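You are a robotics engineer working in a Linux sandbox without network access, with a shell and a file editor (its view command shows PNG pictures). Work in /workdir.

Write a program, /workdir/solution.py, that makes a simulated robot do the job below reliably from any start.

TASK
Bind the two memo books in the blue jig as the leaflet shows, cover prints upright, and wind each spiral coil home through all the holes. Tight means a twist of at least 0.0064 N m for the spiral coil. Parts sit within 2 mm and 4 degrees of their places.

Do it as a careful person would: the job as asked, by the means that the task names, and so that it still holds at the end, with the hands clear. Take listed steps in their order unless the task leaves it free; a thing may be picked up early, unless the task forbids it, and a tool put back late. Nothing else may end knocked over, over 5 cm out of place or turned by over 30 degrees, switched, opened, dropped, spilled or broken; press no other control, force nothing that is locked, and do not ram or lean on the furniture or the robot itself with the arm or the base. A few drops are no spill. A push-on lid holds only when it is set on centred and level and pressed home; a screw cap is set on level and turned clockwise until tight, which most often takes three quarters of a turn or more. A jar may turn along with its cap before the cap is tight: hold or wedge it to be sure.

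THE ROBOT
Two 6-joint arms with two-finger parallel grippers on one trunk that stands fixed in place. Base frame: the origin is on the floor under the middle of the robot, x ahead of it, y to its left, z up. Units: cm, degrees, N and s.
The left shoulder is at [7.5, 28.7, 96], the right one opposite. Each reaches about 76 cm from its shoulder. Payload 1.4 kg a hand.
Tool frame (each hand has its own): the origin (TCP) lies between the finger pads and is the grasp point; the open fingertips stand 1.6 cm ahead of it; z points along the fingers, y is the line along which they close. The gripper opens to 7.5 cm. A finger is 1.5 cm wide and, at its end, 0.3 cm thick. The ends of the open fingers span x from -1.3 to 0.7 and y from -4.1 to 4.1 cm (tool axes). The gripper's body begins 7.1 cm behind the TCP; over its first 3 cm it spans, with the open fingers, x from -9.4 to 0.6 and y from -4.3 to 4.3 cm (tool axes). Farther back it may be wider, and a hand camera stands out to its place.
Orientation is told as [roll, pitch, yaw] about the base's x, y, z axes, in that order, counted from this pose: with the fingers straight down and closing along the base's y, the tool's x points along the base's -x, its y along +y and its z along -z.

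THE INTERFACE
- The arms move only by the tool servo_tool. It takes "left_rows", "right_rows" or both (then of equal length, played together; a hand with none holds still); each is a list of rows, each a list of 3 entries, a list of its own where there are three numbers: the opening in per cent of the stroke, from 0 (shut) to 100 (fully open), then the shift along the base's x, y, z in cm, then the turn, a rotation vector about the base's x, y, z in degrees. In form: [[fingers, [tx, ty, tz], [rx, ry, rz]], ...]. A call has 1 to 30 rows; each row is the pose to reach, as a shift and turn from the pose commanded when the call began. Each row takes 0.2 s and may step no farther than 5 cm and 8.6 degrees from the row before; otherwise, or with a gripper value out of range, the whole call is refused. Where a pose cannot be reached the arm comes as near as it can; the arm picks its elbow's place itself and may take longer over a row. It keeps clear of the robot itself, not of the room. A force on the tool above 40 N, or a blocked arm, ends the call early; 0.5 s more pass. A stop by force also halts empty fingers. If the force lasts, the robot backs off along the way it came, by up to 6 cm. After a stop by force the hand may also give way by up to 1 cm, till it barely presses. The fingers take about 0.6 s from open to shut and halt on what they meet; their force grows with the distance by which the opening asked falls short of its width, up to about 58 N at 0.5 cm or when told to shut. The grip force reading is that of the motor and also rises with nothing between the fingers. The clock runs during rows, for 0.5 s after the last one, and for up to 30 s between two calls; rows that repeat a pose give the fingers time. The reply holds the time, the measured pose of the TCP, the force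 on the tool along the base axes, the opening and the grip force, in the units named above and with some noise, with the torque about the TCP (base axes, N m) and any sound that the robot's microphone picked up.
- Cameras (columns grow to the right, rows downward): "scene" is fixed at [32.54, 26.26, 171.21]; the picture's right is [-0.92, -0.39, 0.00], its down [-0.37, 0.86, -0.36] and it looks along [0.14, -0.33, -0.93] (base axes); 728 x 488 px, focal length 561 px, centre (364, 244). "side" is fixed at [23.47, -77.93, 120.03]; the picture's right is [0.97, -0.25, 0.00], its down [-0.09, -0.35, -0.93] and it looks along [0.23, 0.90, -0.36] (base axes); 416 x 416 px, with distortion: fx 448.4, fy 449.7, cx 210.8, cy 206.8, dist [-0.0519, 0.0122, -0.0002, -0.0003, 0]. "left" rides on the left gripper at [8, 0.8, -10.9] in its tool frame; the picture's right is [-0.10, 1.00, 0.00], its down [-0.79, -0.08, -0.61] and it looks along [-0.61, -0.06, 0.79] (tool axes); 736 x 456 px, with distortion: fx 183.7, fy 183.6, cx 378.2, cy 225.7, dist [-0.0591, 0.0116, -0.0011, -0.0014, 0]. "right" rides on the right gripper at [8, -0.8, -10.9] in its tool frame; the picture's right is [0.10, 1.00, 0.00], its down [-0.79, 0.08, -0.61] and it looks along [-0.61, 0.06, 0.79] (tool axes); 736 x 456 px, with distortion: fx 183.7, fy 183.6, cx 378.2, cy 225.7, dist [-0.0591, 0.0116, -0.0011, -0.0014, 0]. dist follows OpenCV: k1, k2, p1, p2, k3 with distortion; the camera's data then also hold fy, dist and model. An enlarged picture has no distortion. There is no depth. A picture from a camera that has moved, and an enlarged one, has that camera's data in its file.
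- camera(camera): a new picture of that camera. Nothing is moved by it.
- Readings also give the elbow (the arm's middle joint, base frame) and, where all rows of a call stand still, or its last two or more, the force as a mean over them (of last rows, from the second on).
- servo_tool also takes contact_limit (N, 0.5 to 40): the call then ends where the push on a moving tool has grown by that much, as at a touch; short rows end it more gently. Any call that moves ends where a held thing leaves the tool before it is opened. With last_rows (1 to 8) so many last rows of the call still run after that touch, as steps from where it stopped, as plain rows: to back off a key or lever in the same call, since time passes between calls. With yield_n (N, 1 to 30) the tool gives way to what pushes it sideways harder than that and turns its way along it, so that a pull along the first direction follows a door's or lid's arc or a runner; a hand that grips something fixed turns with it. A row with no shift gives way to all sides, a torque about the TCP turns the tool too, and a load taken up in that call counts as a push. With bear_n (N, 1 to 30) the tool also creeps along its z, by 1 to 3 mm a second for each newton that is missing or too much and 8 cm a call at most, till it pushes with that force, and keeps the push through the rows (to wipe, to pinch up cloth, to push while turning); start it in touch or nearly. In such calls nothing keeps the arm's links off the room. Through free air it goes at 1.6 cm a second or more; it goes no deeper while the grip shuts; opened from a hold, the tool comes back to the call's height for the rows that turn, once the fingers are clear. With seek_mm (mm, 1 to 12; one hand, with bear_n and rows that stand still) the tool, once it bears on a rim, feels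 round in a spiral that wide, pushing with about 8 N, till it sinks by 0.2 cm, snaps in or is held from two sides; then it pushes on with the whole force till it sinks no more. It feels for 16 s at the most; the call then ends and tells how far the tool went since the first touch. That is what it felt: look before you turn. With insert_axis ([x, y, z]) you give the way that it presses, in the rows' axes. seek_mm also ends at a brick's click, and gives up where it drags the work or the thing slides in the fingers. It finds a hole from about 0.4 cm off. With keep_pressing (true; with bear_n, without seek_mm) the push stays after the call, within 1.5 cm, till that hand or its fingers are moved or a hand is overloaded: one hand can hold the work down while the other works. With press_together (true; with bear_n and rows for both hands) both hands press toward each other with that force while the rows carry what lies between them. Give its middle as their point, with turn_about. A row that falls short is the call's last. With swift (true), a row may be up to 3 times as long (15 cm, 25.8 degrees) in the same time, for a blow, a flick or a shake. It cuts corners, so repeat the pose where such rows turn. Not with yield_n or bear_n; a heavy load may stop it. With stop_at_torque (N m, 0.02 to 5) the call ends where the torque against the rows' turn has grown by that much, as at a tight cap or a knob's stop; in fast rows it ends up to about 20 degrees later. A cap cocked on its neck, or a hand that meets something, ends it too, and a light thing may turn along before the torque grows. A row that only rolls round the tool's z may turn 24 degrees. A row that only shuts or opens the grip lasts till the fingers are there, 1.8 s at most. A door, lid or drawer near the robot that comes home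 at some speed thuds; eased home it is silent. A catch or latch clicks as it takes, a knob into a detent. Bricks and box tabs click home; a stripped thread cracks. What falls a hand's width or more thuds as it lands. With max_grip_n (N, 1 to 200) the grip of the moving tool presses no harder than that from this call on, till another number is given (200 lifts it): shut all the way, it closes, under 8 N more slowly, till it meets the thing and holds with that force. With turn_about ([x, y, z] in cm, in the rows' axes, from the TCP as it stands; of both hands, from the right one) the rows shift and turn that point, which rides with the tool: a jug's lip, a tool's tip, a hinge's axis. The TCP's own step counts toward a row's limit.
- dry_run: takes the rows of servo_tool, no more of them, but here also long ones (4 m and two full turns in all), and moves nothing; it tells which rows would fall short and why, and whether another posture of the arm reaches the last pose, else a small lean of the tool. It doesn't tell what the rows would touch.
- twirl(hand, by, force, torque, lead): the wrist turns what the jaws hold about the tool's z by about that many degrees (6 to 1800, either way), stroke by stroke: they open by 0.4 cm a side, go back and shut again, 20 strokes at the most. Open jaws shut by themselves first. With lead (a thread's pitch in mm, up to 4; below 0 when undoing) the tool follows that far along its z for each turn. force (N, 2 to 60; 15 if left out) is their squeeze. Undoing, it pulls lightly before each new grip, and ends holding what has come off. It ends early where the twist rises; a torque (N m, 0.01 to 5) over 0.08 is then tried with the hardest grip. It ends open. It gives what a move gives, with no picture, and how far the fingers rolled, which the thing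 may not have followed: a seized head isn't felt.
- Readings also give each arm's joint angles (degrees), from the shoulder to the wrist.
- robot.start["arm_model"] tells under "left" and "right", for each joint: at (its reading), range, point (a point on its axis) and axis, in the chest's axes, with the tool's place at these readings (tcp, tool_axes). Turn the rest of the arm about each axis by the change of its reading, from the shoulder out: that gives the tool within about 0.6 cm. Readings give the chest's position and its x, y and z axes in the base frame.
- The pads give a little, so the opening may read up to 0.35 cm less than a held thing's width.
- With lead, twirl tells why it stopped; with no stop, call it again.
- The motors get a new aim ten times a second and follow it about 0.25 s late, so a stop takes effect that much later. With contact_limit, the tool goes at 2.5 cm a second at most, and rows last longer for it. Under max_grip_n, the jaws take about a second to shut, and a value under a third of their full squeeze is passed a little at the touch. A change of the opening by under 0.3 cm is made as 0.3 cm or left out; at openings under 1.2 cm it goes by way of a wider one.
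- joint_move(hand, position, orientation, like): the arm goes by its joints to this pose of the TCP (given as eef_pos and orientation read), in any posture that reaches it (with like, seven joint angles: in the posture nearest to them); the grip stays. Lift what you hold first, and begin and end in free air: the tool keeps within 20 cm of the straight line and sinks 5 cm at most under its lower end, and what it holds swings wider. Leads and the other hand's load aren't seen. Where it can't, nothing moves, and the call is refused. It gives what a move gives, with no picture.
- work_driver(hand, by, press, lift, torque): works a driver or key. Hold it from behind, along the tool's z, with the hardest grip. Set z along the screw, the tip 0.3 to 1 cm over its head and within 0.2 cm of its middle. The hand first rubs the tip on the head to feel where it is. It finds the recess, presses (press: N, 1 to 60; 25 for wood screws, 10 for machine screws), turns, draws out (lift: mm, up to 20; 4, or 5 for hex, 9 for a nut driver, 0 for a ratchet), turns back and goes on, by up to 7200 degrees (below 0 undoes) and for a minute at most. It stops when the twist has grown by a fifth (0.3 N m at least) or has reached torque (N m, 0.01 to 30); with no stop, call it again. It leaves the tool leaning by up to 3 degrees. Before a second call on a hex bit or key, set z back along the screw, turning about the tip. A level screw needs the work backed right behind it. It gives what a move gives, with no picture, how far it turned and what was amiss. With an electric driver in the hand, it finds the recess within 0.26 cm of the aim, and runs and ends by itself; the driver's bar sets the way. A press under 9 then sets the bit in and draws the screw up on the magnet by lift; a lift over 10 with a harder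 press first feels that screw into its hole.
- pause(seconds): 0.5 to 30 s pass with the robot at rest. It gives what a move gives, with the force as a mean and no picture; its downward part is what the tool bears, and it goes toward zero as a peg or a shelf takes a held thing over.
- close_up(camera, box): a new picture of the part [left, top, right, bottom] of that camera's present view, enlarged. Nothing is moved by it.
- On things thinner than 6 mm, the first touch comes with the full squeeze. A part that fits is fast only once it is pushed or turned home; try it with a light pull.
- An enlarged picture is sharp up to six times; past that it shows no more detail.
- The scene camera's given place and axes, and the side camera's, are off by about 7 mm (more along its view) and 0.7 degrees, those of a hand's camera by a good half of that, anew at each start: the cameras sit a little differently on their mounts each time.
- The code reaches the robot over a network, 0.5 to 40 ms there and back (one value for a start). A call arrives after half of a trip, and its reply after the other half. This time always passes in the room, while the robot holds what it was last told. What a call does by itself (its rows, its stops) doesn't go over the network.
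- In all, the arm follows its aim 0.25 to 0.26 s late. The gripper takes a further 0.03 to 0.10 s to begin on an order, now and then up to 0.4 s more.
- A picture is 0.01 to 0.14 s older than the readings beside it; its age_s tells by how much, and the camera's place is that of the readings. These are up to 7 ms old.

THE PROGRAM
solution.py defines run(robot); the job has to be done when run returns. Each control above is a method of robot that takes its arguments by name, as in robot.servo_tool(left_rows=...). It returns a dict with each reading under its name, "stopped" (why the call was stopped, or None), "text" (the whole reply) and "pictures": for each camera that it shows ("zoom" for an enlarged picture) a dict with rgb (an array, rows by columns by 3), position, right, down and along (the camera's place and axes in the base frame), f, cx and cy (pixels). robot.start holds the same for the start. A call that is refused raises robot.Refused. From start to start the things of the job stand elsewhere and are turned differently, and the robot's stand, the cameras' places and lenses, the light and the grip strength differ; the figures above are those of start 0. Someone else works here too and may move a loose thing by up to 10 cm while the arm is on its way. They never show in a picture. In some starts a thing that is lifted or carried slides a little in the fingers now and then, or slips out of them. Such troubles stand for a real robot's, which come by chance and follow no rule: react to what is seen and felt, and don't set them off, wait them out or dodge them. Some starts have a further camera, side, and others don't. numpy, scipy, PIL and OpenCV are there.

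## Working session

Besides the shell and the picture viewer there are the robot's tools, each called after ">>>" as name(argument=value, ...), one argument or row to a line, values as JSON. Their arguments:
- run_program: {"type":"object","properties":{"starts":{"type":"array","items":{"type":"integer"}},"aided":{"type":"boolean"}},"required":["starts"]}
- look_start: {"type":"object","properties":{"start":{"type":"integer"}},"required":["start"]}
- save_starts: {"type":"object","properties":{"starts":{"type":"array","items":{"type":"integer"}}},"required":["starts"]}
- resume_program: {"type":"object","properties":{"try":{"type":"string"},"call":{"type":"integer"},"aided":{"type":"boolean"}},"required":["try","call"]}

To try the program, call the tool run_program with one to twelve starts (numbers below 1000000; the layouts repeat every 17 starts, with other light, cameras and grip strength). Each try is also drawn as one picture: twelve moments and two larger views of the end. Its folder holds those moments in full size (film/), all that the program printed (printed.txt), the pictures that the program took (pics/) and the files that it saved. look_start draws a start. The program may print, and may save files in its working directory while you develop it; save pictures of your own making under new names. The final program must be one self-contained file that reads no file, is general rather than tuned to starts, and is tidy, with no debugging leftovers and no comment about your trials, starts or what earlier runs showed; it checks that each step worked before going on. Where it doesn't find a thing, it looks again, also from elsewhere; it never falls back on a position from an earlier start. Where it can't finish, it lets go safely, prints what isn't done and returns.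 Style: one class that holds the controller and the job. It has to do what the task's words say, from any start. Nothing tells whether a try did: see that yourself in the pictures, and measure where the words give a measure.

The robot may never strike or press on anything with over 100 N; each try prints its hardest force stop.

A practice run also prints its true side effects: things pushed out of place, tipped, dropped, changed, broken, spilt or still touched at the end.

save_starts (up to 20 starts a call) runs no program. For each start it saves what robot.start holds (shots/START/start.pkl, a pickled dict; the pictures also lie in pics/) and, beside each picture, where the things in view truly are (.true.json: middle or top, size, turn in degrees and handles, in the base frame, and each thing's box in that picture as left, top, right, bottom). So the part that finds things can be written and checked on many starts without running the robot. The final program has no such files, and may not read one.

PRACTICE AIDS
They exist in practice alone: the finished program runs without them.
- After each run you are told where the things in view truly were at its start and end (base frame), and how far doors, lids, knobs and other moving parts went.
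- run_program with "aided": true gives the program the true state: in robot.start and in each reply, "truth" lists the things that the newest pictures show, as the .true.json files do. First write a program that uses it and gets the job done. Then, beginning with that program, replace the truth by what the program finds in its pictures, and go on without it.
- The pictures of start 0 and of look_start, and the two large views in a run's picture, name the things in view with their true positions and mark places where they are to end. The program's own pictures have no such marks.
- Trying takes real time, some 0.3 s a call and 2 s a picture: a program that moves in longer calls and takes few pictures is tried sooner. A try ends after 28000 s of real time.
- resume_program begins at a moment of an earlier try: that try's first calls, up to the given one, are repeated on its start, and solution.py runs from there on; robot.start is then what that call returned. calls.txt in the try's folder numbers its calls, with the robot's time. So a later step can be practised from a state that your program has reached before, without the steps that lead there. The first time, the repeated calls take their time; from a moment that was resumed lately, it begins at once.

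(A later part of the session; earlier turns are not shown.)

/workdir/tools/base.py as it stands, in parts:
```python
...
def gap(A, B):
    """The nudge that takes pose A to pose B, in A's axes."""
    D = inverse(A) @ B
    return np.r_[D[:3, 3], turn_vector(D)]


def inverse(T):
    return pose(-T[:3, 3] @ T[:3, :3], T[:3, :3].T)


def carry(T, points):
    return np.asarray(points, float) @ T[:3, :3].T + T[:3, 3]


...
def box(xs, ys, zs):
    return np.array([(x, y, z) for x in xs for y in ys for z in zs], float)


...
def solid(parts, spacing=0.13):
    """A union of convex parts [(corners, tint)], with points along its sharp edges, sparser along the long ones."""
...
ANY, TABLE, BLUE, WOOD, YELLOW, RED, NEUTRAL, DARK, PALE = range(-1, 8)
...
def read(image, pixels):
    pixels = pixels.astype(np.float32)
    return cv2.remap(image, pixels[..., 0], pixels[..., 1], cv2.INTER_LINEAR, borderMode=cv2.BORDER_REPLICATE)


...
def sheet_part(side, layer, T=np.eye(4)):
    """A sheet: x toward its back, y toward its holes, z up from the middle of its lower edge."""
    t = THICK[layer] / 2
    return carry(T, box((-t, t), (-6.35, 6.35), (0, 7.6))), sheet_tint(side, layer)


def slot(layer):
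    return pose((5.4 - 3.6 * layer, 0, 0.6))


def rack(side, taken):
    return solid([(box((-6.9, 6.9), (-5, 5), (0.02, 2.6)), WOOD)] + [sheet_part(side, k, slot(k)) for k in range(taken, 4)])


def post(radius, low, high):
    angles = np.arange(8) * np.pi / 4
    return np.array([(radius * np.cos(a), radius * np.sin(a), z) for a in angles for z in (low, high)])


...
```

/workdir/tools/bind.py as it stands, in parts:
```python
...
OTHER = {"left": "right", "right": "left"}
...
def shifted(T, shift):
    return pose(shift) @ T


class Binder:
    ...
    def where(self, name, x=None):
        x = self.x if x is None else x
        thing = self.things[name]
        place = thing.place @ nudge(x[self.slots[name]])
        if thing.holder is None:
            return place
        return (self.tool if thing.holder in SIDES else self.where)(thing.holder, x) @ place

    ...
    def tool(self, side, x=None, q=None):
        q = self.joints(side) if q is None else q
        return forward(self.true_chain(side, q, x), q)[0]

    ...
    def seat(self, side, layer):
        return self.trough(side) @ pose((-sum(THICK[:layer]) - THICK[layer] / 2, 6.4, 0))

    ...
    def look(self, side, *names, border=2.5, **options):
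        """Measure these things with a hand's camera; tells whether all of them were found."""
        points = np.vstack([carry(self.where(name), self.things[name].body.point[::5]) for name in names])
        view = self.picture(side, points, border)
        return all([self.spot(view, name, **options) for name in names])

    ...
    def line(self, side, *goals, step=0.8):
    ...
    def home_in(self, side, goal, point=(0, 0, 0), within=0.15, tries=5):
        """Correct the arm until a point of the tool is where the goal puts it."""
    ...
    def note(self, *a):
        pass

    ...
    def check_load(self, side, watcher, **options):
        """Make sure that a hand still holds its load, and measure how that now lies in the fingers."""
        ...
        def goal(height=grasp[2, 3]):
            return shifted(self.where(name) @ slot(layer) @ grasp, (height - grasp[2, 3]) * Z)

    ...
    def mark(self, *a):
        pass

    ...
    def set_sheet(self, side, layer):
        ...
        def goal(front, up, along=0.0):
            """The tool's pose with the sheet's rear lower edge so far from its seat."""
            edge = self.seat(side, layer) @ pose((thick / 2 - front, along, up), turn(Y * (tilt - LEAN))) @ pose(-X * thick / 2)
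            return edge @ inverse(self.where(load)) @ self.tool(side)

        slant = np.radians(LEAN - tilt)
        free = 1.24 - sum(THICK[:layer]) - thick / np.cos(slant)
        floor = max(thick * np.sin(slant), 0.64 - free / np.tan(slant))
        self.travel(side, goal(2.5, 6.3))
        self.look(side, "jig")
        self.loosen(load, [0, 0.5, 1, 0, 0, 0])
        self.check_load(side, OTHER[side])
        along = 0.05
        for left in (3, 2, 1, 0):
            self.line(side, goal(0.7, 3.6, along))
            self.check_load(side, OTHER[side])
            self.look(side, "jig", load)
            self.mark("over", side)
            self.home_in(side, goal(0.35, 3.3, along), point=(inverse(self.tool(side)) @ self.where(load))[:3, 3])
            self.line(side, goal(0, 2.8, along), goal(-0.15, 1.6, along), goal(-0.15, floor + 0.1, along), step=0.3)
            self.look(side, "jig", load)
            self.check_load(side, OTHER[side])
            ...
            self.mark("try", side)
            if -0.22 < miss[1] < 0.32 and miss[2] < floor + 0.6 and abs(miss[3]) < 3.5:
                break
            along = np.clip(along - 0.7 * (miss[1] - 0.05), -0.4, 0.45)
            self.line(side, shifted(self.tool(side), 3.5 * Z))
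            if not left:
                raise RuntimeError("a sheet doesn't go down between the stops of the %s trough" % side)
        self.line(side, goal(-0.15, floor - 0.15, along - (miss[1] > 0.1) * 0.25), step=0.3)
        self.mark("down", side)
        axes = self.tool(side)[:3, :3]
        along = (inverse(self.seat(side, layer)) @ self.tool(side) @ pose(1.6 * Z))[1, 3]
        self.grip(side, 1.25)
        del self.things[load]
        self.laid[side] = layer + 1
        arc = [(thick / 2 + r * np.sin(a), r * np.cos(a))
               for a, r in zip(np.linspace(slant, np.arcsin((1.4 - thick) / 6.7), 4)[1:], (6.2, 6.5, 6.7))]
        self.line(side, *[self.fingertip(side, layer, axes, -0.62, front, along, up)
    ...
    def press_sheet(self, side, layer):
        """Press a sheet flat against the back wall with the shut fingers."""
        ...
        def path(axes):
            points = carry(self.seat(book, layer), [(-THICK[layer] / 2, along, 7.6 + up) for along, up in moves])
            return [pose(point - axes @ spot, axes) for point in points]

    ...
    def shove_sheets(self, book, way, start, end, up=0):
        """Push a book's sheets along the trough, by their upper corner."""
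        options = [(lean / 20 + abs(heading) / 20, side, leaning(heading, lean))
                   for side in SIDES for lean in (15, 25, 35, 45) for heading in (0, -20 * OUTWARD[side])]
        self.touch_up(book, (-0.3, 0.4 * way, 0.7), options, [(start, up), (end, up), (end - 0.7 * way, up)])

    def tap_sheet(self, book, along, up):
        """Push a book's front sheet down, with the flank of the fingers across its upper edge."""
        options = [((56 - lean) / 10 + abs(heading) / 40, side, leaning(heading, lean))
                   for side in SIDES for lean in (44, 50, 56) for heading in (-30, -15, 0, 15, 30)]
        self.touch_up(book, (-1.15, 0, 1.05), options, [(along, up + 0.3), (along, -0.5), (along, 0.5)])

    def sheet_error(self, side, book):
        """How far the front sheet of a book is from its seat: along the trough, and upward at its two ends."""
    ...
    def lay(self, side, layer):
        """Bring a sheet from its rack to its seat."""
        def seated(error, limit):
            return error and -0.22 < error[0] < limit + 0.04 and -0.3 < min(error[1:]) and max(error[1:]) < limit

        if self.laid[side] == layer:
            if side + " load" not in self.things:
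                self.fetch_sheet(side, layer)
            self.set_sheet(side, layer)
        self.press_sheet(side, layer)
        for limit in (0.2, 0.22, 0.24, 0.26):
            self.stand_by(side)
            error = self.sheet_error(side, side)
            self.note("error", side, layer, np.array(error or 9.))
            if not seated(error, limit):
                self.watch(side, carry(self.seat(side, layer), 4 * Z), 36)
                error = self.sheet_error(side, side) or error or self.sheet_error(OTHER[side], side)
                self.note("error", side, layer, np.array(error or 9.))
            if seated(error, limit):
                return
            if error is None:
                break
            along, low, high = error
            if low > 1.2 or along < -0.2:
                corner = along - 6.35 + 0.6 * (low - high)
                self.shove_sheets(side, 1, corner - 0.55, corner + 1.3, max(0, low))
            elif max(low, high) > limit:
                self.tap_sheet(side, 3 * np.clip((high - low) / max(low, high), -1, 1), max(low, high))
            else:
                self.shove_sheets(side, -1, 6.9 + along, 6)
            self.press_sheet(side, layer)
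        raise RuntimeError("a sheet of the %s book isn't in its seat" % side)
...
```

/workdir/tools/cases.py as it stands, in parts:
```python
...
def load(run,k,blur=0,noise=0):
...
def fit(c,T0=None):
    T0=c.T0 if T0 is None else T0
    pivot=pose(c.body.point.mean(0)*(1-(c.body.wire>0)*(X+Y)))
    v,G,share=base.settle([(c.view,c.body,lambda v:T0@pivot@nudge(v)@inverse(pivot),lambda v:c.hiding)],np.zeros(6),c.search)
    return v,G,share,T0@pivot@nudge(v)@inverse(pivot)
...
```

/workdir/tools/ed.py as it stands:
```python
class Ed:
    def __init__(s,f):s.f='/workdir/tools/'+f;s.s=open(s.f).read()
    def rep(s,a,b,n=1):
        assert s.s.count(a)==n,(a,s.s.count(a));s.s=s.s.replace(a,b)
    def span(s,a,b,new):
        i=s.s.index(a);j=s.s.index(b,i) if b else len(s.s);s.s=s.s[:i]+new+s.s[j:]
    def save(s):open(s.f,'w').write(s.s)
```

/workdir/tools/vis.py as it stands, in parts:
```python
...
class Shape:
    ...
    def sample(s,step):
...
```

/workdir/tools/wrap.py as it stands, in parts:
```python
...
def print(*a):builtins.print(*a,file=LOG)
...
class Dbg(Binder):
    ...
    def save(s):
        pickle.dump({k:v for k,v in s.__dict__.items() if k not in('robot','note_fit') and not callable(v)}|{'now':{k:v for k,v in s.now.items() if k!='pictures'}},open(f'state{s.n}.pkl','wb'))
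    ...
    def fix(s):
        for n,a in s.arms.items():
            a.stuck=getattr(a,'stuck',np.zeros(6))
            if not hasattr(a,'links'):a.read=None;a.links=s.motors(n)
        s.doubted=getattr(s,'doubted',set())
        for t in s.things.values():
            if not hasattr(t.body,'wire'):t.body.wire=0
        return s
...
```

>>> run_program(
  starts=[89,42,47,43,50,34,40,52],
)

```text
start 89: the program ran to its end; ended at 1061 s after 508 calls; force stops 0; side effects: none; picture: runs/074_start89/film.png
truly, at the start (base frame, cm): back board middle [49.7, 32.0, 78.4], turned -87.0 degrees; squared block middle [46.1, 31.8, 78.4], turned -87.0 degrees; ruled block middle [42.5, 31.6, 78.4], turned -87.0 degrees; front cover middle [38.9, 31.4, 78.4], turned -87.0 degrees; back board middle [56.1, -10.1, 78.4], turned -80.0 degrees; squared block middle [52.5, -10.7, 78.4], turned -80.0 degrees; ruled block middle [49.0, -11.4, 78.4], turned -80.0 degrees; front cover middle [45.5, -12.0, 78.4], turned -80.0 degrees; spiral coil middle [44.6, 11.0, 80.1], turned -98.0 degrees; spiral coil middle [43.5, 3.1, 80.1], turned -98.0 degrees; peg board middle [44.0, 7.0, 76.1], turned -98.0 degrees; sheet rack middle [44.3, 31.7, 75.3], turned -87.0 degrees; sheet rack middle [50.8, -11.0, 75.3], turned -80.0 degrees
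truly, at the end (base frame, cm): back board middle [62.4, 17.0, 79.3], turned -90.0 degrees; squared block middle [62.1, 17.0, 79.4], turned -90.0 degrees; ruled block middle [61.7, 17.0, 79.5], turned -90.0 degrees; front cover middle [61.4, 17.0, 79.6], turned -90.0 degrees; back board middle [62.4, 1.7, 79.3], turned -90.0 degrees; squared block middle [62.1, 1.6, 79.4], turned -90.0 degrees; ruled block middle [61.7, 1.7, 79.5], turned -90.0 degrees; front cover middle [61.4, 1.6, 79.6], turned -90.0 degrees; spiral coil middle [62.3, 23.3, 81.0], turned -97.0 degrees; spiral coil middle [62.3, 8.0, 81.0], turned -104.0 degrees; sheet rack middle [44.1, 31.7, 75.3], turned -85.0 degrees; sheet rack middle [50.6, -11.1, 75.3], turned -80.0 degrees; peg board middle [44.0, 7.0, 76.1], turned -98.0 degrees; leaflet middle [78.2, 13.5, 87.3], turned -78.0 degrees; parts bin middle [22.0, 64.0, 109.3], turned 0.0 degrees
Both books are bound.

start 42: the program ran to its end; ended at 1044 s after 530 calls; force stops 0; side effects: none; picture: runs/074_start42/film.png
truly, at the start (base frame, cm): back board middle [58.6, 36.7, 78.4], turned -86.0 degrees; squared block middle [55.0, 36.4, 78.4], turned -86.0 degrees; ruled block middle [51.4, 36.2, 78.4], turned -86.0 degrees; front cover middle [47.8, 35.9, 78.4], turned -86.0 degrees; back board middle [48.5, -6.2, 78.4], turned -89.0 degrees; squared block middle [44.9, -6.3, 78.4], turned -89.0 degrees; ruled block middle [41.3, -6.3, 78.4], turned -89.0 degrees; front cover middle [37.7, -6.4, 78.4], turned -89.0 degrees; spiral coil middle [47.9, 16.4, 80.1], turned -87.0 degrees; spiral coil middle [48.3, 8.4, 80.1], turned -87.0 degrees; sheet rack middle [43.1, -6.3, 75.3], turned -89.0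 degrees; peg board middle [48.1, 12.4, 76.1], turned -87.0 degrees; sheet rack middle [53.2, 36.3, 75.3], turned -86.0 degrees
truly, at the end (base frame, cm): back board middle [57.4, 17.1, 79.3], turned -90.0 degrees; squared block middle [57.1, 17.0, 79.4], turned -90.0 degrees; ruled block middle [56.7, 17.0, 79.5], turned -90.0 degrees; front cover middle [56.4, 17.0, 79.6], turned -90.0 degrees; back board middle [57.4, 1.7, 79.3], turned -90.0 degrees; squared block middle [57.1, 1.6, 79.4], turned -90.0 degrees; ruled block middle [56.7, 1.6, 79.5], turned -90.0 degrees; front cover middle [56.4, 1.6, 79.6], turned -90.0 degrees; spiral coil middle [57.3, 23.4, 81.0], turned -88.0 degrees; spiral coil middle [57.3, 8.0, 81.0], turned -88.0 degrees; sheet rack middle [43.5, -6.3, 75.3], turned -89.0 degrees; peg board middle [48.2, 12.4, 76.1], turned -87.0 degrees; sheet rack middle [54.0, 36.4, 75.3], turned -85.0 degrees; parts bin middle [17.0, 64.0, 109.3], turned 0.0 degrees; leaflet middle [74.9, 3.9, 87.3], turned -84.0 degrees
Both books are bound.

start 47: the program ran to its end; ended at 985 s after 477 calls; force stops 0; side effects: none; picture: runs/074_start47/film.png
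truly, at the start (base frame, cm): back board middle [48.3, 37.4, 78.4], turned -104.0 degrees; squared block middle [44.8, 38.3, 78.4], turned -104.0 degrees; ruled block middle [41.3, 39.2, 78.4], turned -104.0 degrees; front cover middle [37.8, 40.1, 78.4], turned -104.0 degrees; back board middle [44.2, -0.1, 78.4], turned -88.0 degrees; squared block middle [40.6, -0.3, 78.4], turned -88.0 degrees; ruled block middle [37.0, -0.4, 78.4], turned -88.0 degrees; front cover middle [33.4, -0.5, 78.4], turned -88.0 degrees; spiral coil middle [39.4, 21.9, 80.1], turned -105.0 degrees; spiral coil middle [37.4, 14.2, 80.1], turned -105.0 degrees; sheet rack middle [38.8, -0.4, 75.3], turned -88.0 degrees; peg board middle [38.4, 18.1, 76.1], turned -105.0 degrees; sheet rack middle [43.1, 38.7, 75.3], turned -104.0 degrees; leaflet middle [70.2, 14.9, 87.3], turned -97.0 degrees
truly, at the end (base frame, cm): back board middle [52.4, 22.0, 79.3], turned -90.0 degrees; squared block middle [52.1, 22.0, 79.4], turned -90.0 degrees; ruled block middle [51.7, 22.0, 79.5], turned -90.0 degrees; front cover middle [51.4, 22.0, 79.6], turned -90.0 degrees; back board middle [52.4, 6.7, 79.3], turned -90.0 degrees; squared block middle [52.1, 6.6, 79.4], turned -90.0 degrees; ruled block middle [51.7, 6.6, 79.5], turned -90.0 degrees; front cover middle [51.4, 6.6, 79.6], turned -90.0 degrees; spiral coil middle [52.3, 28.3, 81.0], turned -106.0 degrees; spiral coil middle [52.3, 13.0, 81.0], turned -105.0 degrees; sheet rack middle [38.2, -0.4, 75.3], turned -89.0 degrees; sheet rack middle [42.4, 38.9, 75.3], turned -105.0 degrees; peg board middle [38.5, 18.0, 76.1], turned -105.0 degrees; parts bin middle [12.0, 69.0, 109.3], turned 0.0 degrees
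Both books are bound.

start 43: the program ran to its end; ended at 1066 s after 527 calls; force stops 0; side effects: none; picture: runs/074_start43/film.png
truly, at the start (base frame, cm): back board middle [43.6, 29.9, 78.4], turned -88.0 degrees; squared block middle [40.0, 29.8, 78.4], turned -88.0 degrees; ruled block middle [36.4, 29.6, 78.4], turned -88.0 degrees; front cover middle [32.8, 29.5, 78.4], turned -88.0 degrees; back board middle [43.9, -19.1, 78.4], turned -86.0 degrees; squared block middle [40.3, -19.3, 78.4], turned -86.0 degrees; ruled block middle [36.8, -19.5, 78.4], turned -86.0 degrees; front cover middle [33.2, -19.8, 78.4], turned -86.0 degrees; spiral coil middle [41.0, 17.4, 80.1], turned -81.0 degrees; spiral coil middle [42.2, 9.5, 80.1], turned -81.0 degrees; sheet rack middle [38.2, 29.7, 75.3], turned -88.0 degrees; peg board middle [41.6, 13.4, 76.1], turned -81.0 degrees; sheet rack middle [38.6, -19.4, 75.3], turned -86.0 degrees; type galley middle [46.5, -70.5, 74.4], turned -90.0 degrees; parts bin middle [17.0, 59.0, 109.3], turned 0.0 degrees
truly, at the end (base frame, cm): back board middle [57.3, 12.1, 79.3], turned -90.0 degrees; squared block middle [57.1, 12.0, 79.4], turned -90.0 degrees; ruled block middle [56.7, 12.0, 79.5], turned -90.0 degrees; front cover middle [56.4, 12.0, 79.6], turned -90.0 degrees; back board middle [57.4, -3.3, 79.3], turned -90.0 degrees; squared block middle [57.1, -3.4, 79.4], turned -90.0 degrees; ruled block middle [56.7, -3.4, 79.5], turned -90.0 degrees; front cover middle [56.4, -3.3, 79.6], turned -90.0 degrees; spiral coil middle [57.3, 18.4, 81.0], turned -79.0 degrees; spiral coil middle [57.3, 3.0, 81.0], turned -95.0 degrees; sheet rack middle [38.5, 29.7, 75.3],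 turned -88.0 degrees; sheet rack middle [39.2, -19.4, 75.3], turned -87.0 degrees; peg board middle [41.7, 13.3, 76.1], turned -81.0 degrees; parts bin middle [17.0, 59.0, 109.3], turned 0.0 degrees
call 177 TROUBLE the left rack isn't as it was
call 189 TROUBLE the left rack isn't as it was
call 201 TROUBLE the left rack isn't as it was
Both books are bound.

start 50: the program ran to its end; ended at 1421 s after 622 calls; force stops 0; side effects: none; picture: runs/074_start50/film.png
truly, at the start (base frame, cm): back board middle [43.5, 35.7, 78.4], turned -60.0 degrees; squared block middle [40.4, 33.8, 78.4], turned -60.0 degrees; ruled block middle [37.2, 32.0, 78.4], turned -60.0 degrees; front cover middle [34.1, 30.2, 78.4], turned -60.0 degrees; back board middle [40.2, -15.4, 78.4], turned -112.0 degrees; squared block middle [36.9, -14.0, 78.4], turned -112.0 degrees; ruled block middle [33.6, -12.7, 78.4], turned -112.0 degrees; front cover middle [30.2, -11.3, 78.4], turned -112.0 degrees; spiral coil middle [30.9, 18.9, 80.1], turned -56.0 degrees; spiral coil middle [35.3, 12.2, 80.1], turned -56.0 degrees; sheet rack middle [35.2, -13.4, 75.3], turned -112.0 degrees; peg board middle [33.1, 15.5, 76.1], turned -56.0 degrees; sheet rack middle [38.8, 32.9, 75.3], turned -60.0 degrees
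truly, at the end (base frame, cm): back board middle [52.3, 17.0, 79.3], turned -90.0 degrees; squared block middle [52.1, 17.0, 79.4], turned -90.0 degrees; ruled block middle [51.7, 17.1, 79.5], turned -90.0 degrees; front cover middle [51.4, 17.1, 79.6], turned -90.0 degrees; back board middle [52.4, 1.6, 79.3], turned -90.0 degrees; squared block middle [52.1, 1.7, 79.4], turned -90.0 degrees; ruled block middle [51.7, 1.6, 79.5], turned -90.0 degrees; front cover middle [51.5, 1.8, 80.0], turned -90.0 degrees; spiral coil middle [30.9, 18.9, 80.1], turned -56.0 degrees; spiral coil middle [35.3, 12.2, 80.1], turned -56.0 degrees; sheet rack middle [34.6, -13.1, 75.3], turned -114.0 degrees; sheet rack middle [38.6, 32.8, 75.3], turned -59.0 degrees; peg board middle [33.1, 15.5, 76.1], turned -56.0 degrees; leaflet middle [70.0, 7.1, 87.3], turned -90.0 degrees; parts bin middle [12.0, 64.0, 109.3], turned 0.0 degrees
call 360 TROUBLE a sheet of the right book isn't in its seat
call 443 TROUBLE a sheet of the right book isn't in its seat
call 528 TROUBLE a sheet of the right book isn't in its seat
call 613 TROUBLE a sheet of the right book isn't in its seat
Stopped: a sheet of the right book isn't in its seat. Not done: laying the cover of the right book; binding the left book; binding the right book.

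start 34: the program ran to its end; ended at 959 s after 480 calls; force stops 0; side effects: none; picture: runs/074_start34/film.png
truly, at the start (base frame, cm): back board middle [53.2, 21.4, 78.4], turned -74.0 degrees; squared block middle [49.7, 20.4, 78.4], turned -74.0 degrees; ruled block middle [46.3, 19.4, 78.4], turned -74.0 degrees; front cover middle [42.8, 18.4, 78.4], turned -74.0 degrees; back board middle [50.0, -25.7, 78.4], turned -98.0 degrees; squared block middle [46.4, -25.2, 78.4], turned -98.0 degrees; ruled block middle [42.9, -24.7, 78.4], turned -98.0 degrees; front cover middle [39.3, -24.2, 78.4], turned -98.0 degrees; spiral coil middle [45.9, 0.1, 80.1], turned -77.0 degrees; spiral coil middle [47.7, -7.6, 80.1], turned -77.0 degrees; peg board middle [46.8, -3.8, 76.1], turned -77.0 degrees; sheet rack middle [48.0, 19.9, 75.3], turned -74.0 degrees; sheet rack middle [44.6, -25.0, 75.3], turned -98.0 degrees; parts bin middle [22.0, 54.0, 109.3], turned 0.0 degrees
truly, at the end (base frame, cm): back board middle [62.3, 7.0, 79.3], turned -90.0 degrees; squared block middle [62.1, 7.0, 79.4], turned -90.0 degrees; ruled block middle [61.7, 7.0, 79.5], turned -90.0 degrees; front cover middle [61.4, 7.0, 79.6], turned -90.0 degrees; back board middle [62.4, -8.3, 79.3], turned -90.0 degrees; squared block middle [62.1, -8.4, 79.4], turned -90.0 degrees; ruled block middle [61.7, -8.4, 79.5], turned -90.0 degrees; front cover middle [61.4, -8.4, 79.6], turned -90.0 degrees; spiral coil middle [62.3, 13.3, 81.0], turned -77.0 degrees; spiral coil middle [62.3, -2.0, 81.0], turned -46.0 degrees; sheet rack middle [47.8, 19.8, 75.3], turned -73.0 degrees; sheet rack middle [44.4, -24.9, 75.3], turned -98.0 degrees; peg board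 middle [46.9, -3.8, 76.1], turned -77.0 degrees; parts bin middle [22.0, 54.0, 109.3], turned 0.0 degrees; leaflet middle [80.5, 5.0, 87.3], turned -91.0 degrees
Both books are bound.

start 40: the program ran to its end; ended at 1027 s after 502 calls; force stops 0; side effects: none; picture: runs/074_start40/film.png
truly, at the start (base frame, cm): back board middle [56.7, 32.7, 78.4], turned -64.0 degrees; squared block middle [53.5, 31.1, 78.4], turned -64.0 degrees; ruled block middle [50.2, 29.5, 78.4], turned -64.0 degrees; front cover middle [47.0, 27.9, 78.4], turned -64.0 degrees; back board middle [48.7, -17.4, 78.4], turned -100.0 degrees; squared block middle [45.1, -16.8, 78.4], turned -100.0 degrees; ruled block middle [41.6, -16.2, 78.4], turned -100.0 degrees; front cover middle [38.0, -15.5, 78.4], turned -100.0 degrees; spiral coil middle [41.5, 6.8, 80.1], turned -56.0 degrees; spiral coil middle [46.0, 0.1, 80.1], turned -56.0 degrees; peg board middle [43.8, 3.4, 76.1], turned -56.0 degrees; sheet rack middle [43.3, -16.5, 75.3], turned -100.0 degrees; sheet rack middle [51.9, 30.3, 75.3], turned -64.0 degrees; parts bin middle [17.0, 59.0, 109.3], turned 0.0 degrees
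truly, at the end (base frame, cm): back board middle [57.3, 12.1, 79.3], turned -90.0 degrees; squared block middle [57.1, 12.0, 79.4], turned -90.0 degrees; ruled block middle [56.7, 12.0, 79.5], turned -90.0 degrees; front cover middle [56.4, 12.0, 79.6], turned -90.0 degrees; back board middle [57.4, -3.4, 79.3], turned -90.0 degrees; squared block middle [57.1, -3.4, 79.4], turned -90.0 degrees; ruled block middle [56.7, -3.4, 79.5], turned -90.0 degrees; front cover middle [56.4, -3.4, 79.6], turned -90.0 degrees; spiral coil middle [57.3, 18.3, 81.0], turned -55.0 degrees; spiral coil middle [57.3, 2.9, 81.0], turned -70.0 degrees; sheet rack middle [43.0, -16.4, 75.3], turned -101.0 degrees; peg board middle [43.7, 3.5, 76.1], turned -56.0 degrees; sheet rack middle [51.7, 30.2, 75.3], turned -63.0 degrees; parts bin middle [17.0, 59.0, 109.3], turned 0.0 degrees
call 380 TROUBLE the left arm didn't get through a move
Both books are bound.

start 52: the program ran to its end; ended at 1038 s after 511 calls; force stops 0; side effects: none; picture: runs/074_start52/film.png
truly, at the start (base frame, cm): back board middle [42.8, 25.0, 78.4], turned -96.0 degrees; squared block middle [39.3, 25.4, 78.4], turned -96.0 degrees; ruled block middle [35.7, 25.8, 78.4], turned -96.0 degrees; front cover middle [32.1, 26.2, 78.4], turned -96.0 degrees; back board middle [40.2, -16.8, 78.4], turned -93.0 degrees; squared block middle [36.6, -16.7, 78.4], turned -93.0 degrees; ruled block middle [33.0, -16.5, 78.4], turned -93.0 degrees; front cover middle [29.4, -16.3, 78.4], turned -93.0 degrees; spiral coil middle [36.4, 12.4, 80.1], turned -113.0 degrees; spiral coil middle [33.3, 5.0, 80.1], turned -113.0 degrees; peg board middle [34.8, 8.7, 76.1], turned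 -113.0 degrees; sheet rack middle [37.5, 25.6, 75.3], turned -96.0 degrees; sheet rack middle [34.8, -16.6, 75.3], turned -93.0 degrees; leaflet middle [66.7, -4.8, 87.3], turned -87.0 degrees
truly, at the end (base frame, cm): back board middle [52.4, 12.1, 79.3], turned -90.0 degrees; squared block middle [52.1, 12.0, 79.4], turned -90.0 degrees; ruled block middle [51.7, 12.0, 79.5], turned -90.0 degrees; front cover middle [51.4, 12.0, 79.6], turned -90.0 degrees; back board middle [52.4, -3.3, 79.3], turned -90.0 degrees; squared block middle [52.1, -3.4, 79.4], turned -90.0 degrees; ruled block middle [51.7, -3.4, 79.5], turned -90.0 degrees; front cover middle [51.4, -3.4, 79.6], turned -90.0 degrees; spiral coil middle [52.3, 18.3, 81.0], turned -100.0 degrees; spiral coil middle [52.3, 3.0, 81.0], turned -156.0 degrees; sheet rack middle [34.1, -16.5, 75.3], turned -94.0 degrees; sheet rack middle [36.8, 25.7, 75.3], turned -95.0 degrees; peg board middle [34.9, 8.8, 76.1], turned -113.0 degrees; leaflet middle [66.7, -4.8, 87.3], turned -87.0 degrees; parts bin middle [12.0, 59.0, 109.3], turned 0.0 degrees
Both books are bound.
```

```bash
cd /workdir/runs; echo ---50; awk '/== step laying the cover of the right/{f=1} f' 074_start50/log.txt | grep -v -e travel -e 'jig \[' | cut -c1-165 | head -34; echo ---43; grep -B3 -m3 TROUBLE 074_start43/log.txt | cut -c1-165; echo ---40; grep -B8 -A12 -m1 TROUBLE 074_start40/log.txt | cut -c1-170
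```

```text
---50
== step laying the cover of the right book call 256 t=420.7
   plan right 3 0.07 [28, 1, 5] 0 -14
   fit128 r right rack [-0.41 -0.05 -0.13 -0.73  0.04 -0.11] sd [0.01 0.02 0.03 0.2  0.16 0.1 ] share 0.72 surprise 3 
   fit129 r right rack [ 0.02  0.01  0.02 -0.12 -0.   -0.06] sd [0.01 0.02 0.03 0.19 0.16 0.1 ] share 0.72 surprise 0 
   astride [-0.07 -0.06  0.01  0.07 -0.09 -0.21]
== closing right call 263 t=431.9
   width 0.06 held [-0.05 -0.03 -0.12 -0.14  0.34 -0.07]
== lifted right call 265 t=436.5
   fit132 l right load [ 0.01  0.18  0.03 -0.   -0.12 -0.29] sd [0.09 0.13 0.12 0.24 0.22 0.17] share 0.99 surprise 0 
   fit134 l right load [-0.2  -0.48 -0.38 -0.32  0.39 -0.14] sd [0.1  0.14 0.14 0.26 0.22 0.19] share 0.97 surprise 5 
   fit136 r right load [ 0.02  0.09  0.09 -0.11  0.36  0.17] sd [0.14 0.83 1.03 4.29 0.9  0.49] share 0.51 surprise 3 
== over right call 271 t=443.2
   fit138 r right load [ 0.02  0.03  0.04 -0.07  0.04  0.08] sd [0.76 3.85 2.28 4.38 0.78 4.41] share 0.49 surprise 1 
   fit140 l right load [ 0.    0.4   0.2   0.2  -0.02  0.09] sd [1.06 1.55 1.26 2.24 1.76 1.94] share 0.89 surprise 1 
   down [ -0.04   0.25   0.81   0.34 -28.87  -0.1 ] floor 0.62 along 0.05
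== try right call 276 t=448.9
== down right call 277 t=451.0
== laid right call 279 t=456.4
   plan press 0.01 [14, 28, 0]
== pressed right call 285 t=466.3
   fit143 r right sheet [-0.14  0.14  0.44  1.73 -0.59  0.77] sd [0.37 0.16 0.13 0.47 0.91 1.29] share 0.76 surprise 8 
   error right 3 [0.26 0.23 0.61]
   watch 0.0 [36, 12, 8]
   fit145 r right sheet [-0.13  0.12  0.39  2.15 -0.74  0.59] sd [0.36 0.23 0.08 0.32 1.08 1.44] share 0.68 surprise 6 
   error right 3 [0.26 0.15 0.63]
   touch 0.0 left [ 2.29  3.23  2.29  0.93  2.29 -0.5   2.29  0.5   2.29  2.8 ]
   plan press 0.0 [14, 28, 0]
== pressed right call 304 t=520.5
   fit149 r right sheet [-0.14  0.14  0.43  1.7  -0.63  0.75] sd [0.38 0.17 0.13 0.47 0.91 1.31] share 0.75 surprise 8 
   error right 3 [0.27 0.23 0.6 ]
   watch 0.0 [36, 12, 8]
   fit151 r right sheet [-0.13  0.11  0.38  2.13 -0.9   0.54] sd [0.36 0.23 0.08 0.32 1.15 1.46] share 0.68 surprise 6 
   error right 3 [0.25 0.14 0.62]
   touch 0.0 left [ 2.31  3.22  2.31  0.92  2.31 -0.5   2.31  0.5   2.31  2.8 ]
---43
   plan left 2 1.57 [10, -3, 5] 0 -14
   travel left room 1.81 need 1.66 0 0 q [  8.63  13.19 115.83  49.21  80.31 -73.9 ]
   fit80 l left rack [ 0.11  0.03 -0.14 -0.08  0.44 -0.52] sd [0.01 0.01 0.04 0.14 0.17 0.08] share 0.41 surprise 2 BAD
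   TROUBLE the left rack isn't as it was
--
   plan left 2 1.71 [10, -3, 5] 0 -14
   travel left room 1.75 need 1.6 0 0 q [  8.44  13.32 115.55  49.45  80.29 -74.4 ]
   fit83 l left rack [ 0.04 -0.08 -0.14 -0.09  0.82 -0.23] sd [0.01 0.01 0.04 0.14 0.17 0.08] share 0.41 surprise 3 BAD
   TROUBLE the left rack isn't as it was
--
   plan left 2 1.77 [10, -3, 5] 0 -14
   travel left room 1.72 need 1.57 0 0 q [  8.41  13.29 115.64  49.45  80.31 -74.44]
   fit86 l left rack [ 0.06 -0.09 -0.17 -0.15  0.6  -0.21] sd [0.01 0.01 0.04 0.15 0.17 0.08] share 0.41 surprise 2 BAD
   TROUBLE the left rack isn't as it was
---40
   fit199 l left coil [-0.04 -0.01 -0.01  0.08  0.29 -0.07] sd [0.04 0.02 0.01 0.24 0.7  4.47] share 0.80 surprise 1 
   wind 373 down 0.00 
   fit200 l left sheet [ 0.06 -0.12  0.02 -0.03 -0.65 -0.16] sd [2.97 3.28 0.2  0.33 0.5  4.43] share 0.95 surprise 8 
   fit201 l left coil [ 0.03 -0.01  0.   -0.24 -0.11  0.05] sd [0.06 0.02 0.01 0.25 0.75 4.47] share 0.81 surprise 1 
   call 380 servo_tool STOP stopped in row 16 (left hand): the held thing left the tool; the commanded pose is now the measured one hest position: [0.0, 0.01, 96.0]
chest axes: [[1.0, 0.0, 0.0], [0.0, 1.0, 0.0], [0.0, 0.0, 1.0]]
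stopped in row 16 (left hand): the held thing left the tool; the commanded pose is now the measured one
   call 380 servo_tool SHORT stopped in row 16 (left hand): the held thing left the tool; the commanded pose is now the measured one
   TROUBLE the left arm didn't get through a move
   travel left room 3.22 need 2.0 0 0 q [ 11.93 -15.35 115.16  44.43  72.32 -22.13]
   travel right room 9.73 need 2.0 0 0 q [ 32.32  -8.51 110.72  39.47  86.99  -3.91]
   plan wind 0.36 left [60, 26]
   travel right room 10.07 need 2.0 0 0 q [ 17.18  -8.35 106.    57.09  94.38   8.07]
   travel left room 2.15 need 2.0 0 0 q [ 24.07  40.06  79.66  30.16 125.08  36.35]
   fit202 l jig [ 0.18  0.07  0.21 -0.19  0.02 -0.12] sd [0.02 0.01 0.03 0.18 0.4  0.16] share 0.73 surprise 2 
   fit203 l left sheet [-0.03  0.04  0.01 -0.17  0.03  0.01] sd [0.06 0.08 0.01 0.27 0.72 2.09] share 0.96 surprise 1 
   fit204 l jig [ 0.06  0.02  0.04 -0.09 -0.05 -0.12] sd [0.08 0.03 0.07 0.39 1.01 0.4 ] share 0.68 surprise 1 
   fit205 l left sheet [ 0.    0.02  0.02  0.16 -0.17  0.01] sd [0.02 0.14 0.01 0.21 0.52 2.7 ] share 0.96 surprise 1 
   fit206 l left coil [-0.01  0.    0.01 -0.04  0.06  0.01] sd [0.05 0.02 0.02 0.35 0.7  4.47] share 0.75 surprise 0 
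   ends207 [-7.03 -7.01] score 180
== wound left call 393 t=769.0
```

```bash
cd /workdir/runs; grep -e 'fit13[0-9]' -e 'fit14[0-2]' 074_start50/log.txt | cut -c1-150; cd ..; python3 - <<'E'
import cv2,numpy as np
f=['runs/074_start50/fit133.jpg','runs/074_start50/fit134.jpg','runs/074_start50/fit140.jpg','runs/074_start43/fit080.jpg']
ims=[cv2.resize(cv2.imread(x),(600,370)) for x in f]
cv2.imwrite('v/a.png',np.vstack([np.hstack(ims[:2]),np.hstack(ims[2:])]))
E
```

```text
   fit130 r jig [-0.18  0.13  0.06  0.05  0.2   0.17] sd [0.03 0.03 0.09 0.17 0.32 0.15] share 0.71 surprise 0 
   fit131 l jig [-0.02 -0.01  0.02  0.04  0.07 -0.07] sd [0.27 0.26 0.26 0.34 0.67 0.4 ] share 0.74 surprise 0 
   fit132 l right load [ 0.01  0.18  0.03 -0.   -0.12 -0.29] sd [0.09 0.13 0.12 0.24 0.22 0.17] share 0.99 surprise 0 
   fit133 l jig [-0.01 -0.01  0.    0.1   0.02 -0.03] sd [0.2  0.19 0.21 0.28 0.58 0.31] share 0.76 surprise 0 
   fit134 l right load [-0.2  -0.48 -0.38 -0.32  0.39 -0.14] sd [0.1  0.14 0.14 0.26 0.22 0.19] share 0.97 surprise 5 
   fit135 r jig [-0.03 -0.06 -0.14 -0.07  0.18 -0.1 ] sd [0.05 0.04 0.15 0.32 0.43 0.2 ] share 0.80 surprise 1 
   fit136 r right load [ 0.02  0.09  0.09 -0.11  0.36  0.17] sd [0.14 0.83 1.03 4.29 0.9  0.49] share 0.51 surprise 3 
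   fit137 r jig [-0.09 -0.02 -0.09 -0.17  0.13 -0.03] sd [0.05 0.03 0.14 0.35 0.4  0.23] share 0.79 surprise 1 
   fit138 r right load [ 0.02  0.03  0.04 -0.07  0.04  0.08] sd [0.76 3.85 2.28 4.38 0.78 4.41] share 0.49 surprise 1 
   fit139 l jig [ 0.01  0.04  0.01  0.04 -0.    0.06] sd [0.17 0.16 0.17 0.25 0.58 0.27] share 0.74 surprise 0 
   fit140 l right load [ 0.    0.4   0.2   0.2  -0.02  0.09] sd [1.06 1.55 1.26 2.24 1.76 1.94] share 0.89 surprise 1 
   fit141 r jig [ 0.06  0.04  0.18  0.14 -0.18 -0.04] sd [0.01 0.02 0.07 0.16 0.28 0.08] share 0.78 surprise 1 
   fit142 r jig [ 0.24 -0.    0.    0.    0.3  -0.27] sd [0.04 0.03 0.05 0.13 0.51 0.14] share 0.69 surprise 2 
```

View /workdir/v/a.png

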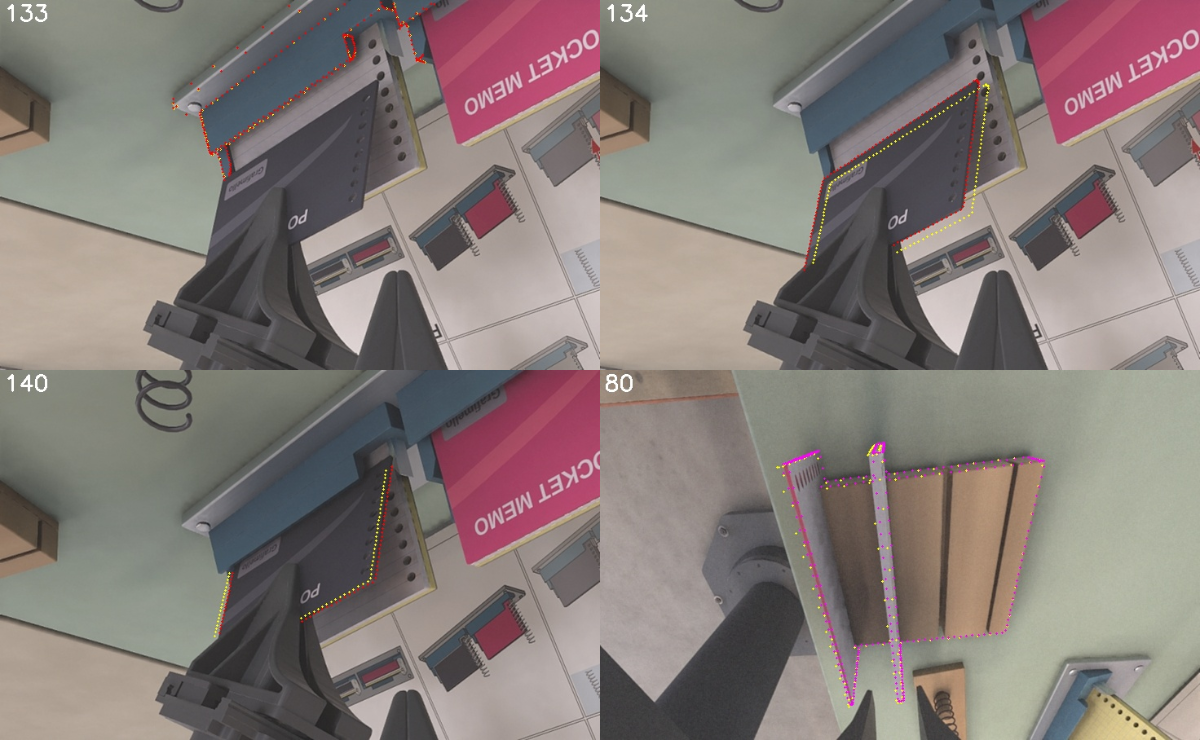

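```bash
cd /workdir/tools; export OMP_NUM_THREADS=1 OPENBLAS_NUM_THREADS=1; cp base.py base_v3.py; python3 - <<'E'
from ed import Ed
e=Ed('base.py')
e.span("def rack(side, taken):","def post(",'''def rack(side, taken):
    """A rack with the sheets that are still in it; the cover's back is plain."""
    lining = [(carry(slot(3), box((0.1, 0.11), (-6.35, 6.35), (0, 7.6))), PALE)] * (taken < 4)
    return solid([(box((-6.9, 6.9), (-5, 5), (0.02, 2.6)), WOOD)] + [sheet_part(side, k, slot(k)) for k in range(taken, 4)] + lining)


''')
e.save()
e=Ed('bind.py')
e.span("        along = 0.05\n        for left in (3, 2, 1, 0):","        self.mark(\"down\", side)",'''        def along_when_down():
            """How far the sheet is along from its seat, and whether it has come down."""
            self.look(side, "jig", load)
            self.check_load(side, OTHER[side])
            miss = gap(self.seat(side, layer), self.where(load))
            self.note("down", miss, "floor", floor, "along", along)
            self.mark("try", side)
            return miss[1], miss[2] < floor + 0.6 and abs(miss[3]) < 3.5

        along = 0.05
        for left in (3, 2, 1, 0):
            self.line(side, goal(0.7, 3.6, along))
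            self.check_load(side, OTHER[side])
            self.look(side, "jig", load)
            self.mark("over", side)
            self.home_in(side, goal(0.35, 3.3, along), point=(inverse(self.tool(side)) @ self.where(load))[:3, 3])
            self.line(side, goal(0, 2.8, along), goal(-0.15, 1.6, along), goal(-0.15, floor + 0.1, along), step=0.3)
            off, down = along_when_down()
            along = np.clip(along - 0.7 * (off - 0.05), -0.4, 0.45)
            if down and 0.13 < off < 0.45:
                self.line(side, goal(-0.1, floor + 0.1, -0.5), step=0.2)
                off, down = along_when_down()
            if down and -0.25 < off < 0.12 + 0.06 * (4 - left):
                break
            self.line(side, shifted(self.tool(side), 3.5 * Z))
            if not left:
                raise RuntimeError("a sheet doesn't go down between the stops of the %s trough" % side)
        self.line(side, goal(-0.15, floor - 0.15, off - 0.1 * (off > 0)), step=0.3)
''')
e.span("            if low > 1.2 or along < -0.2:","            self.press_sheet(side, layer)\n        raise",'''            if low > 1.2 or along < -0.15:
                corner = along - 6.35 + 0.6 * (low - high)
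                self.shove_sheets(side, 1, corner - 0.55, corner + 1.3, max(0, low))
            elif along > 0.15:
                corner = along + 6.35 + 0.6 * (low - high)
                self.shove_sheets(side, -1, corner + 0.55, min(5.9, corner - 0.8), max(0, high))
            if limit < max(low, high) < 1.2:
                self.tap_sheet(side, 3 * np.clip((high - low) / max(low, high), -1, 1), max(low, high))
''')
e.save()
E
python3 - <<'E'
from cases import *
import random
F=sorted(f for p in('072','074','071') for f in glob.glob(f'/workdir/runs/{p}*/log.txt'));R=[]
import re
C=[(f.split('/')[-2],int(m.group(1)),m.group(2)) for f in F for m in re.finditer(r'fit(\d+) . (\w+) rack',open(f).read())]
random.seed(1)
for r,k,side in random.sample(C,120)+[('074_start43',80,'left')]:
    c=load(r,k);a=fit(c);taken=5-len(c.body.planes);c.body=rack(side,taken);b=fit(c);d=a[0]-b[0]
    R.append((side=='left',taken,a[2],b[2],np.sqrt(d@a[1]@d)))
R=np.array(R);print(R[-1])
for s in(0,1):
    for t in range(4):
        S=R[(R[:,0]==s)&(R[:,1]==t)];print(s,t,len(S),S[:,2:4].mean(0),S[:,2:4].min(0),S[:,4].max().round(1))
E
cat > /workdir/solution.py <<'E'
import sys; sys.path.insert(0,'/workdir/tools')
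from wrap import *
def run(robot):
    d=Dbg(robot,'/workdir/runs/074_start50/state285.pkl').fix();s='right'
    o=d.shove_sheets
    def sh(*a):
        o(*a);print('after shove',d.sheet_error(s,s))
    d.shove_sheets=sh
    d.lay(s,3)
E
```

```text
[1.   2.   0.41 0.61 1.44]
0 0 17 [0.79 0.82] [0.71 0.77] 7.7
0 1 9 [0.81 0.9 ] [0.77 0.81] 3.9
0 2 18 [0.76 0.85] [0.56 0.58] 4.8
0 3 8 [0.76 0.86] [0.69 0.75] 6.1
1 0 24 [0.73 0.82] [0.47 0.63] 9.5
1 1 13 [0.67 0.77] [0.57 0.62] 7.7
1 2 17 [0.61 0.73] [0.41 0.61] 29.4
1 3 15 [0.64 0.72] [0.49 0.55] 3.5
```

>>> resume_program(
  try="074_start50",
  call=285,
)

```text
start 50: the program crashed; ended at 818 s after 135 calls; force stops 0; side effects: none; picture: runs/075_start50/film.png
truly, at the start (base frame, cm): back board middle [43.5, 35.7, 78.4], turned -60.0 degrees; squared block middle [40.4, 33.8, 78.4], turned -60.0 degrees; ruled block middle [37.2, 32.0, 78.4], turned -60.0 degrees; front cover middle [34.1, 30.2, 78.4], turned -60.0 degrees; back board middle [40.2, -15.4, 78.4], turned -112.0 degrees; squared block middle [36.9, -14.0, 78.4], turned -112.0 degrees; ruled block middle [33.6, -12.7, 78.4], turned -112.0 degrees; front cover middle [30.2, -11.3, 78.4], turned -112.0 degrees; spiral coil middle [30.9, 18.9, 80.1], turned -56.0 degrees; spiral coil middle [35.3, 12.2, 80.1], turned -56.0 degrees; sheet rack middle [35.2, -13.4, 75.3], turned -112.0 degrees; peg board middle [33.1, 15.5, 76.1], turned -56.0 degrees; sheet rack middle [38.8, 32.9, 75.3], turned -60.0 degrees
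truly, at the end (base frame, cm): back board middle [52.3, 17.0, 79.3], turned -90.0 degrees; squared block middle [52.1, 17.0, 79.4], turned -90.0 degrees; ruled block middle [51.7, 17.1, 79.5], turned -90.0 degrees; front cover middle [51.4, 17.1, 79.6], turned -90.0 degrees; back board middle [52.4, 1.6, 79.3], turned -90.0 degrees; squared block middle [52.1, 1.7, 79.4], turned -90.0 degrees; ruled block middle [51.7, 1.6, 79.5], turned -90.0 degrees; front cover middle [51.5, 1.8, 80.0], turned -90.0 degrees; spiral coil middle [30.9, 18.9, 80.1], turned -56.0 degrees; spiral coil middle [35.3, 12.2, 80.1], turned -56.0 degrees; leaflet middle [70.0, 7.1, 87.3], turned -90.0 degrees; sheet rack middle [34.6, -13.1, 75.3], turned -114.0 degrees; peg board middle [33.1, 15.5, 76.1], turned -56.0 degrees; sheet rack middle [38.6, 32.8, 75.3], turned -59.0 degrees; parts bin middle [12.0, 64.0, 109.3], turned 0.0 degrees
Traceback (most recent call last):
  File "solution.py", line 9, in run
    d.lay(s,3)
    ~~~~~^^^^^
  File "/workdir/tools/bind.py", line 733, in lay
    raise RuntimeError("a sheet of the %s book isn't in its seat" % side)
RuntimeError: a sheet of the right book isn't in its seat
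```

```bash
cd /workdir/runs; grep -e error -e 'after shove' -e touch 075_start50/log.txt | cut -c1-150 | head -12; cd ..; python3 - <<'E'
import cv2,numpy as np,pickle,sys
sys.path.insert(0,'tools')
from cases import *
c=load('074_start50',145);d=load('074_start50',143)
cv2.imwrite('v/a.png',np.hstack([((x.view.rgb/255.)**.6*255).astype('u1')[:,100:650] for x in(d,c)])[...,::-1])
E
```

```text
   error right 3 [0.27 0.23 0.62]
   error right 3 [0.26 0.15 0.62]
   touch 0.75 left [6.87 2.92 6.87 0.62 5.52 0.62 6.22 0.62 6.22 2.92]
after shove (np.float64(0.25865037899197585), np.float64(0.22670865773038118), np.float64(0.6215581013409976))
   touch 0.0 left [ 2.29  3.22  2.29  0.92  2.29 -0.5   2.29  0.5   2.29  2.8 ]
   error right 3 [0.26 0.22 0.61]
   error right 3 [0.26 0.14 0.62]
   touch 0.75 left [6.87 2.92 6.87 0.62 5.52 0.62 6.22 0.62 6.22 2.92]
after shove (np.float64(0.2595123141708324), np.float64(0.21177553496381935), np.float64(0.6147225918033579))
   touch 0.0 left [ 2.34  3.22  2.34  0.92  2.34 -0.5   2.34  0.5   2.34  2.8 ]
   error right 3 [0.26 0.21 0.6 ]
   error right 3 [0.26 0.13 0.61]
```

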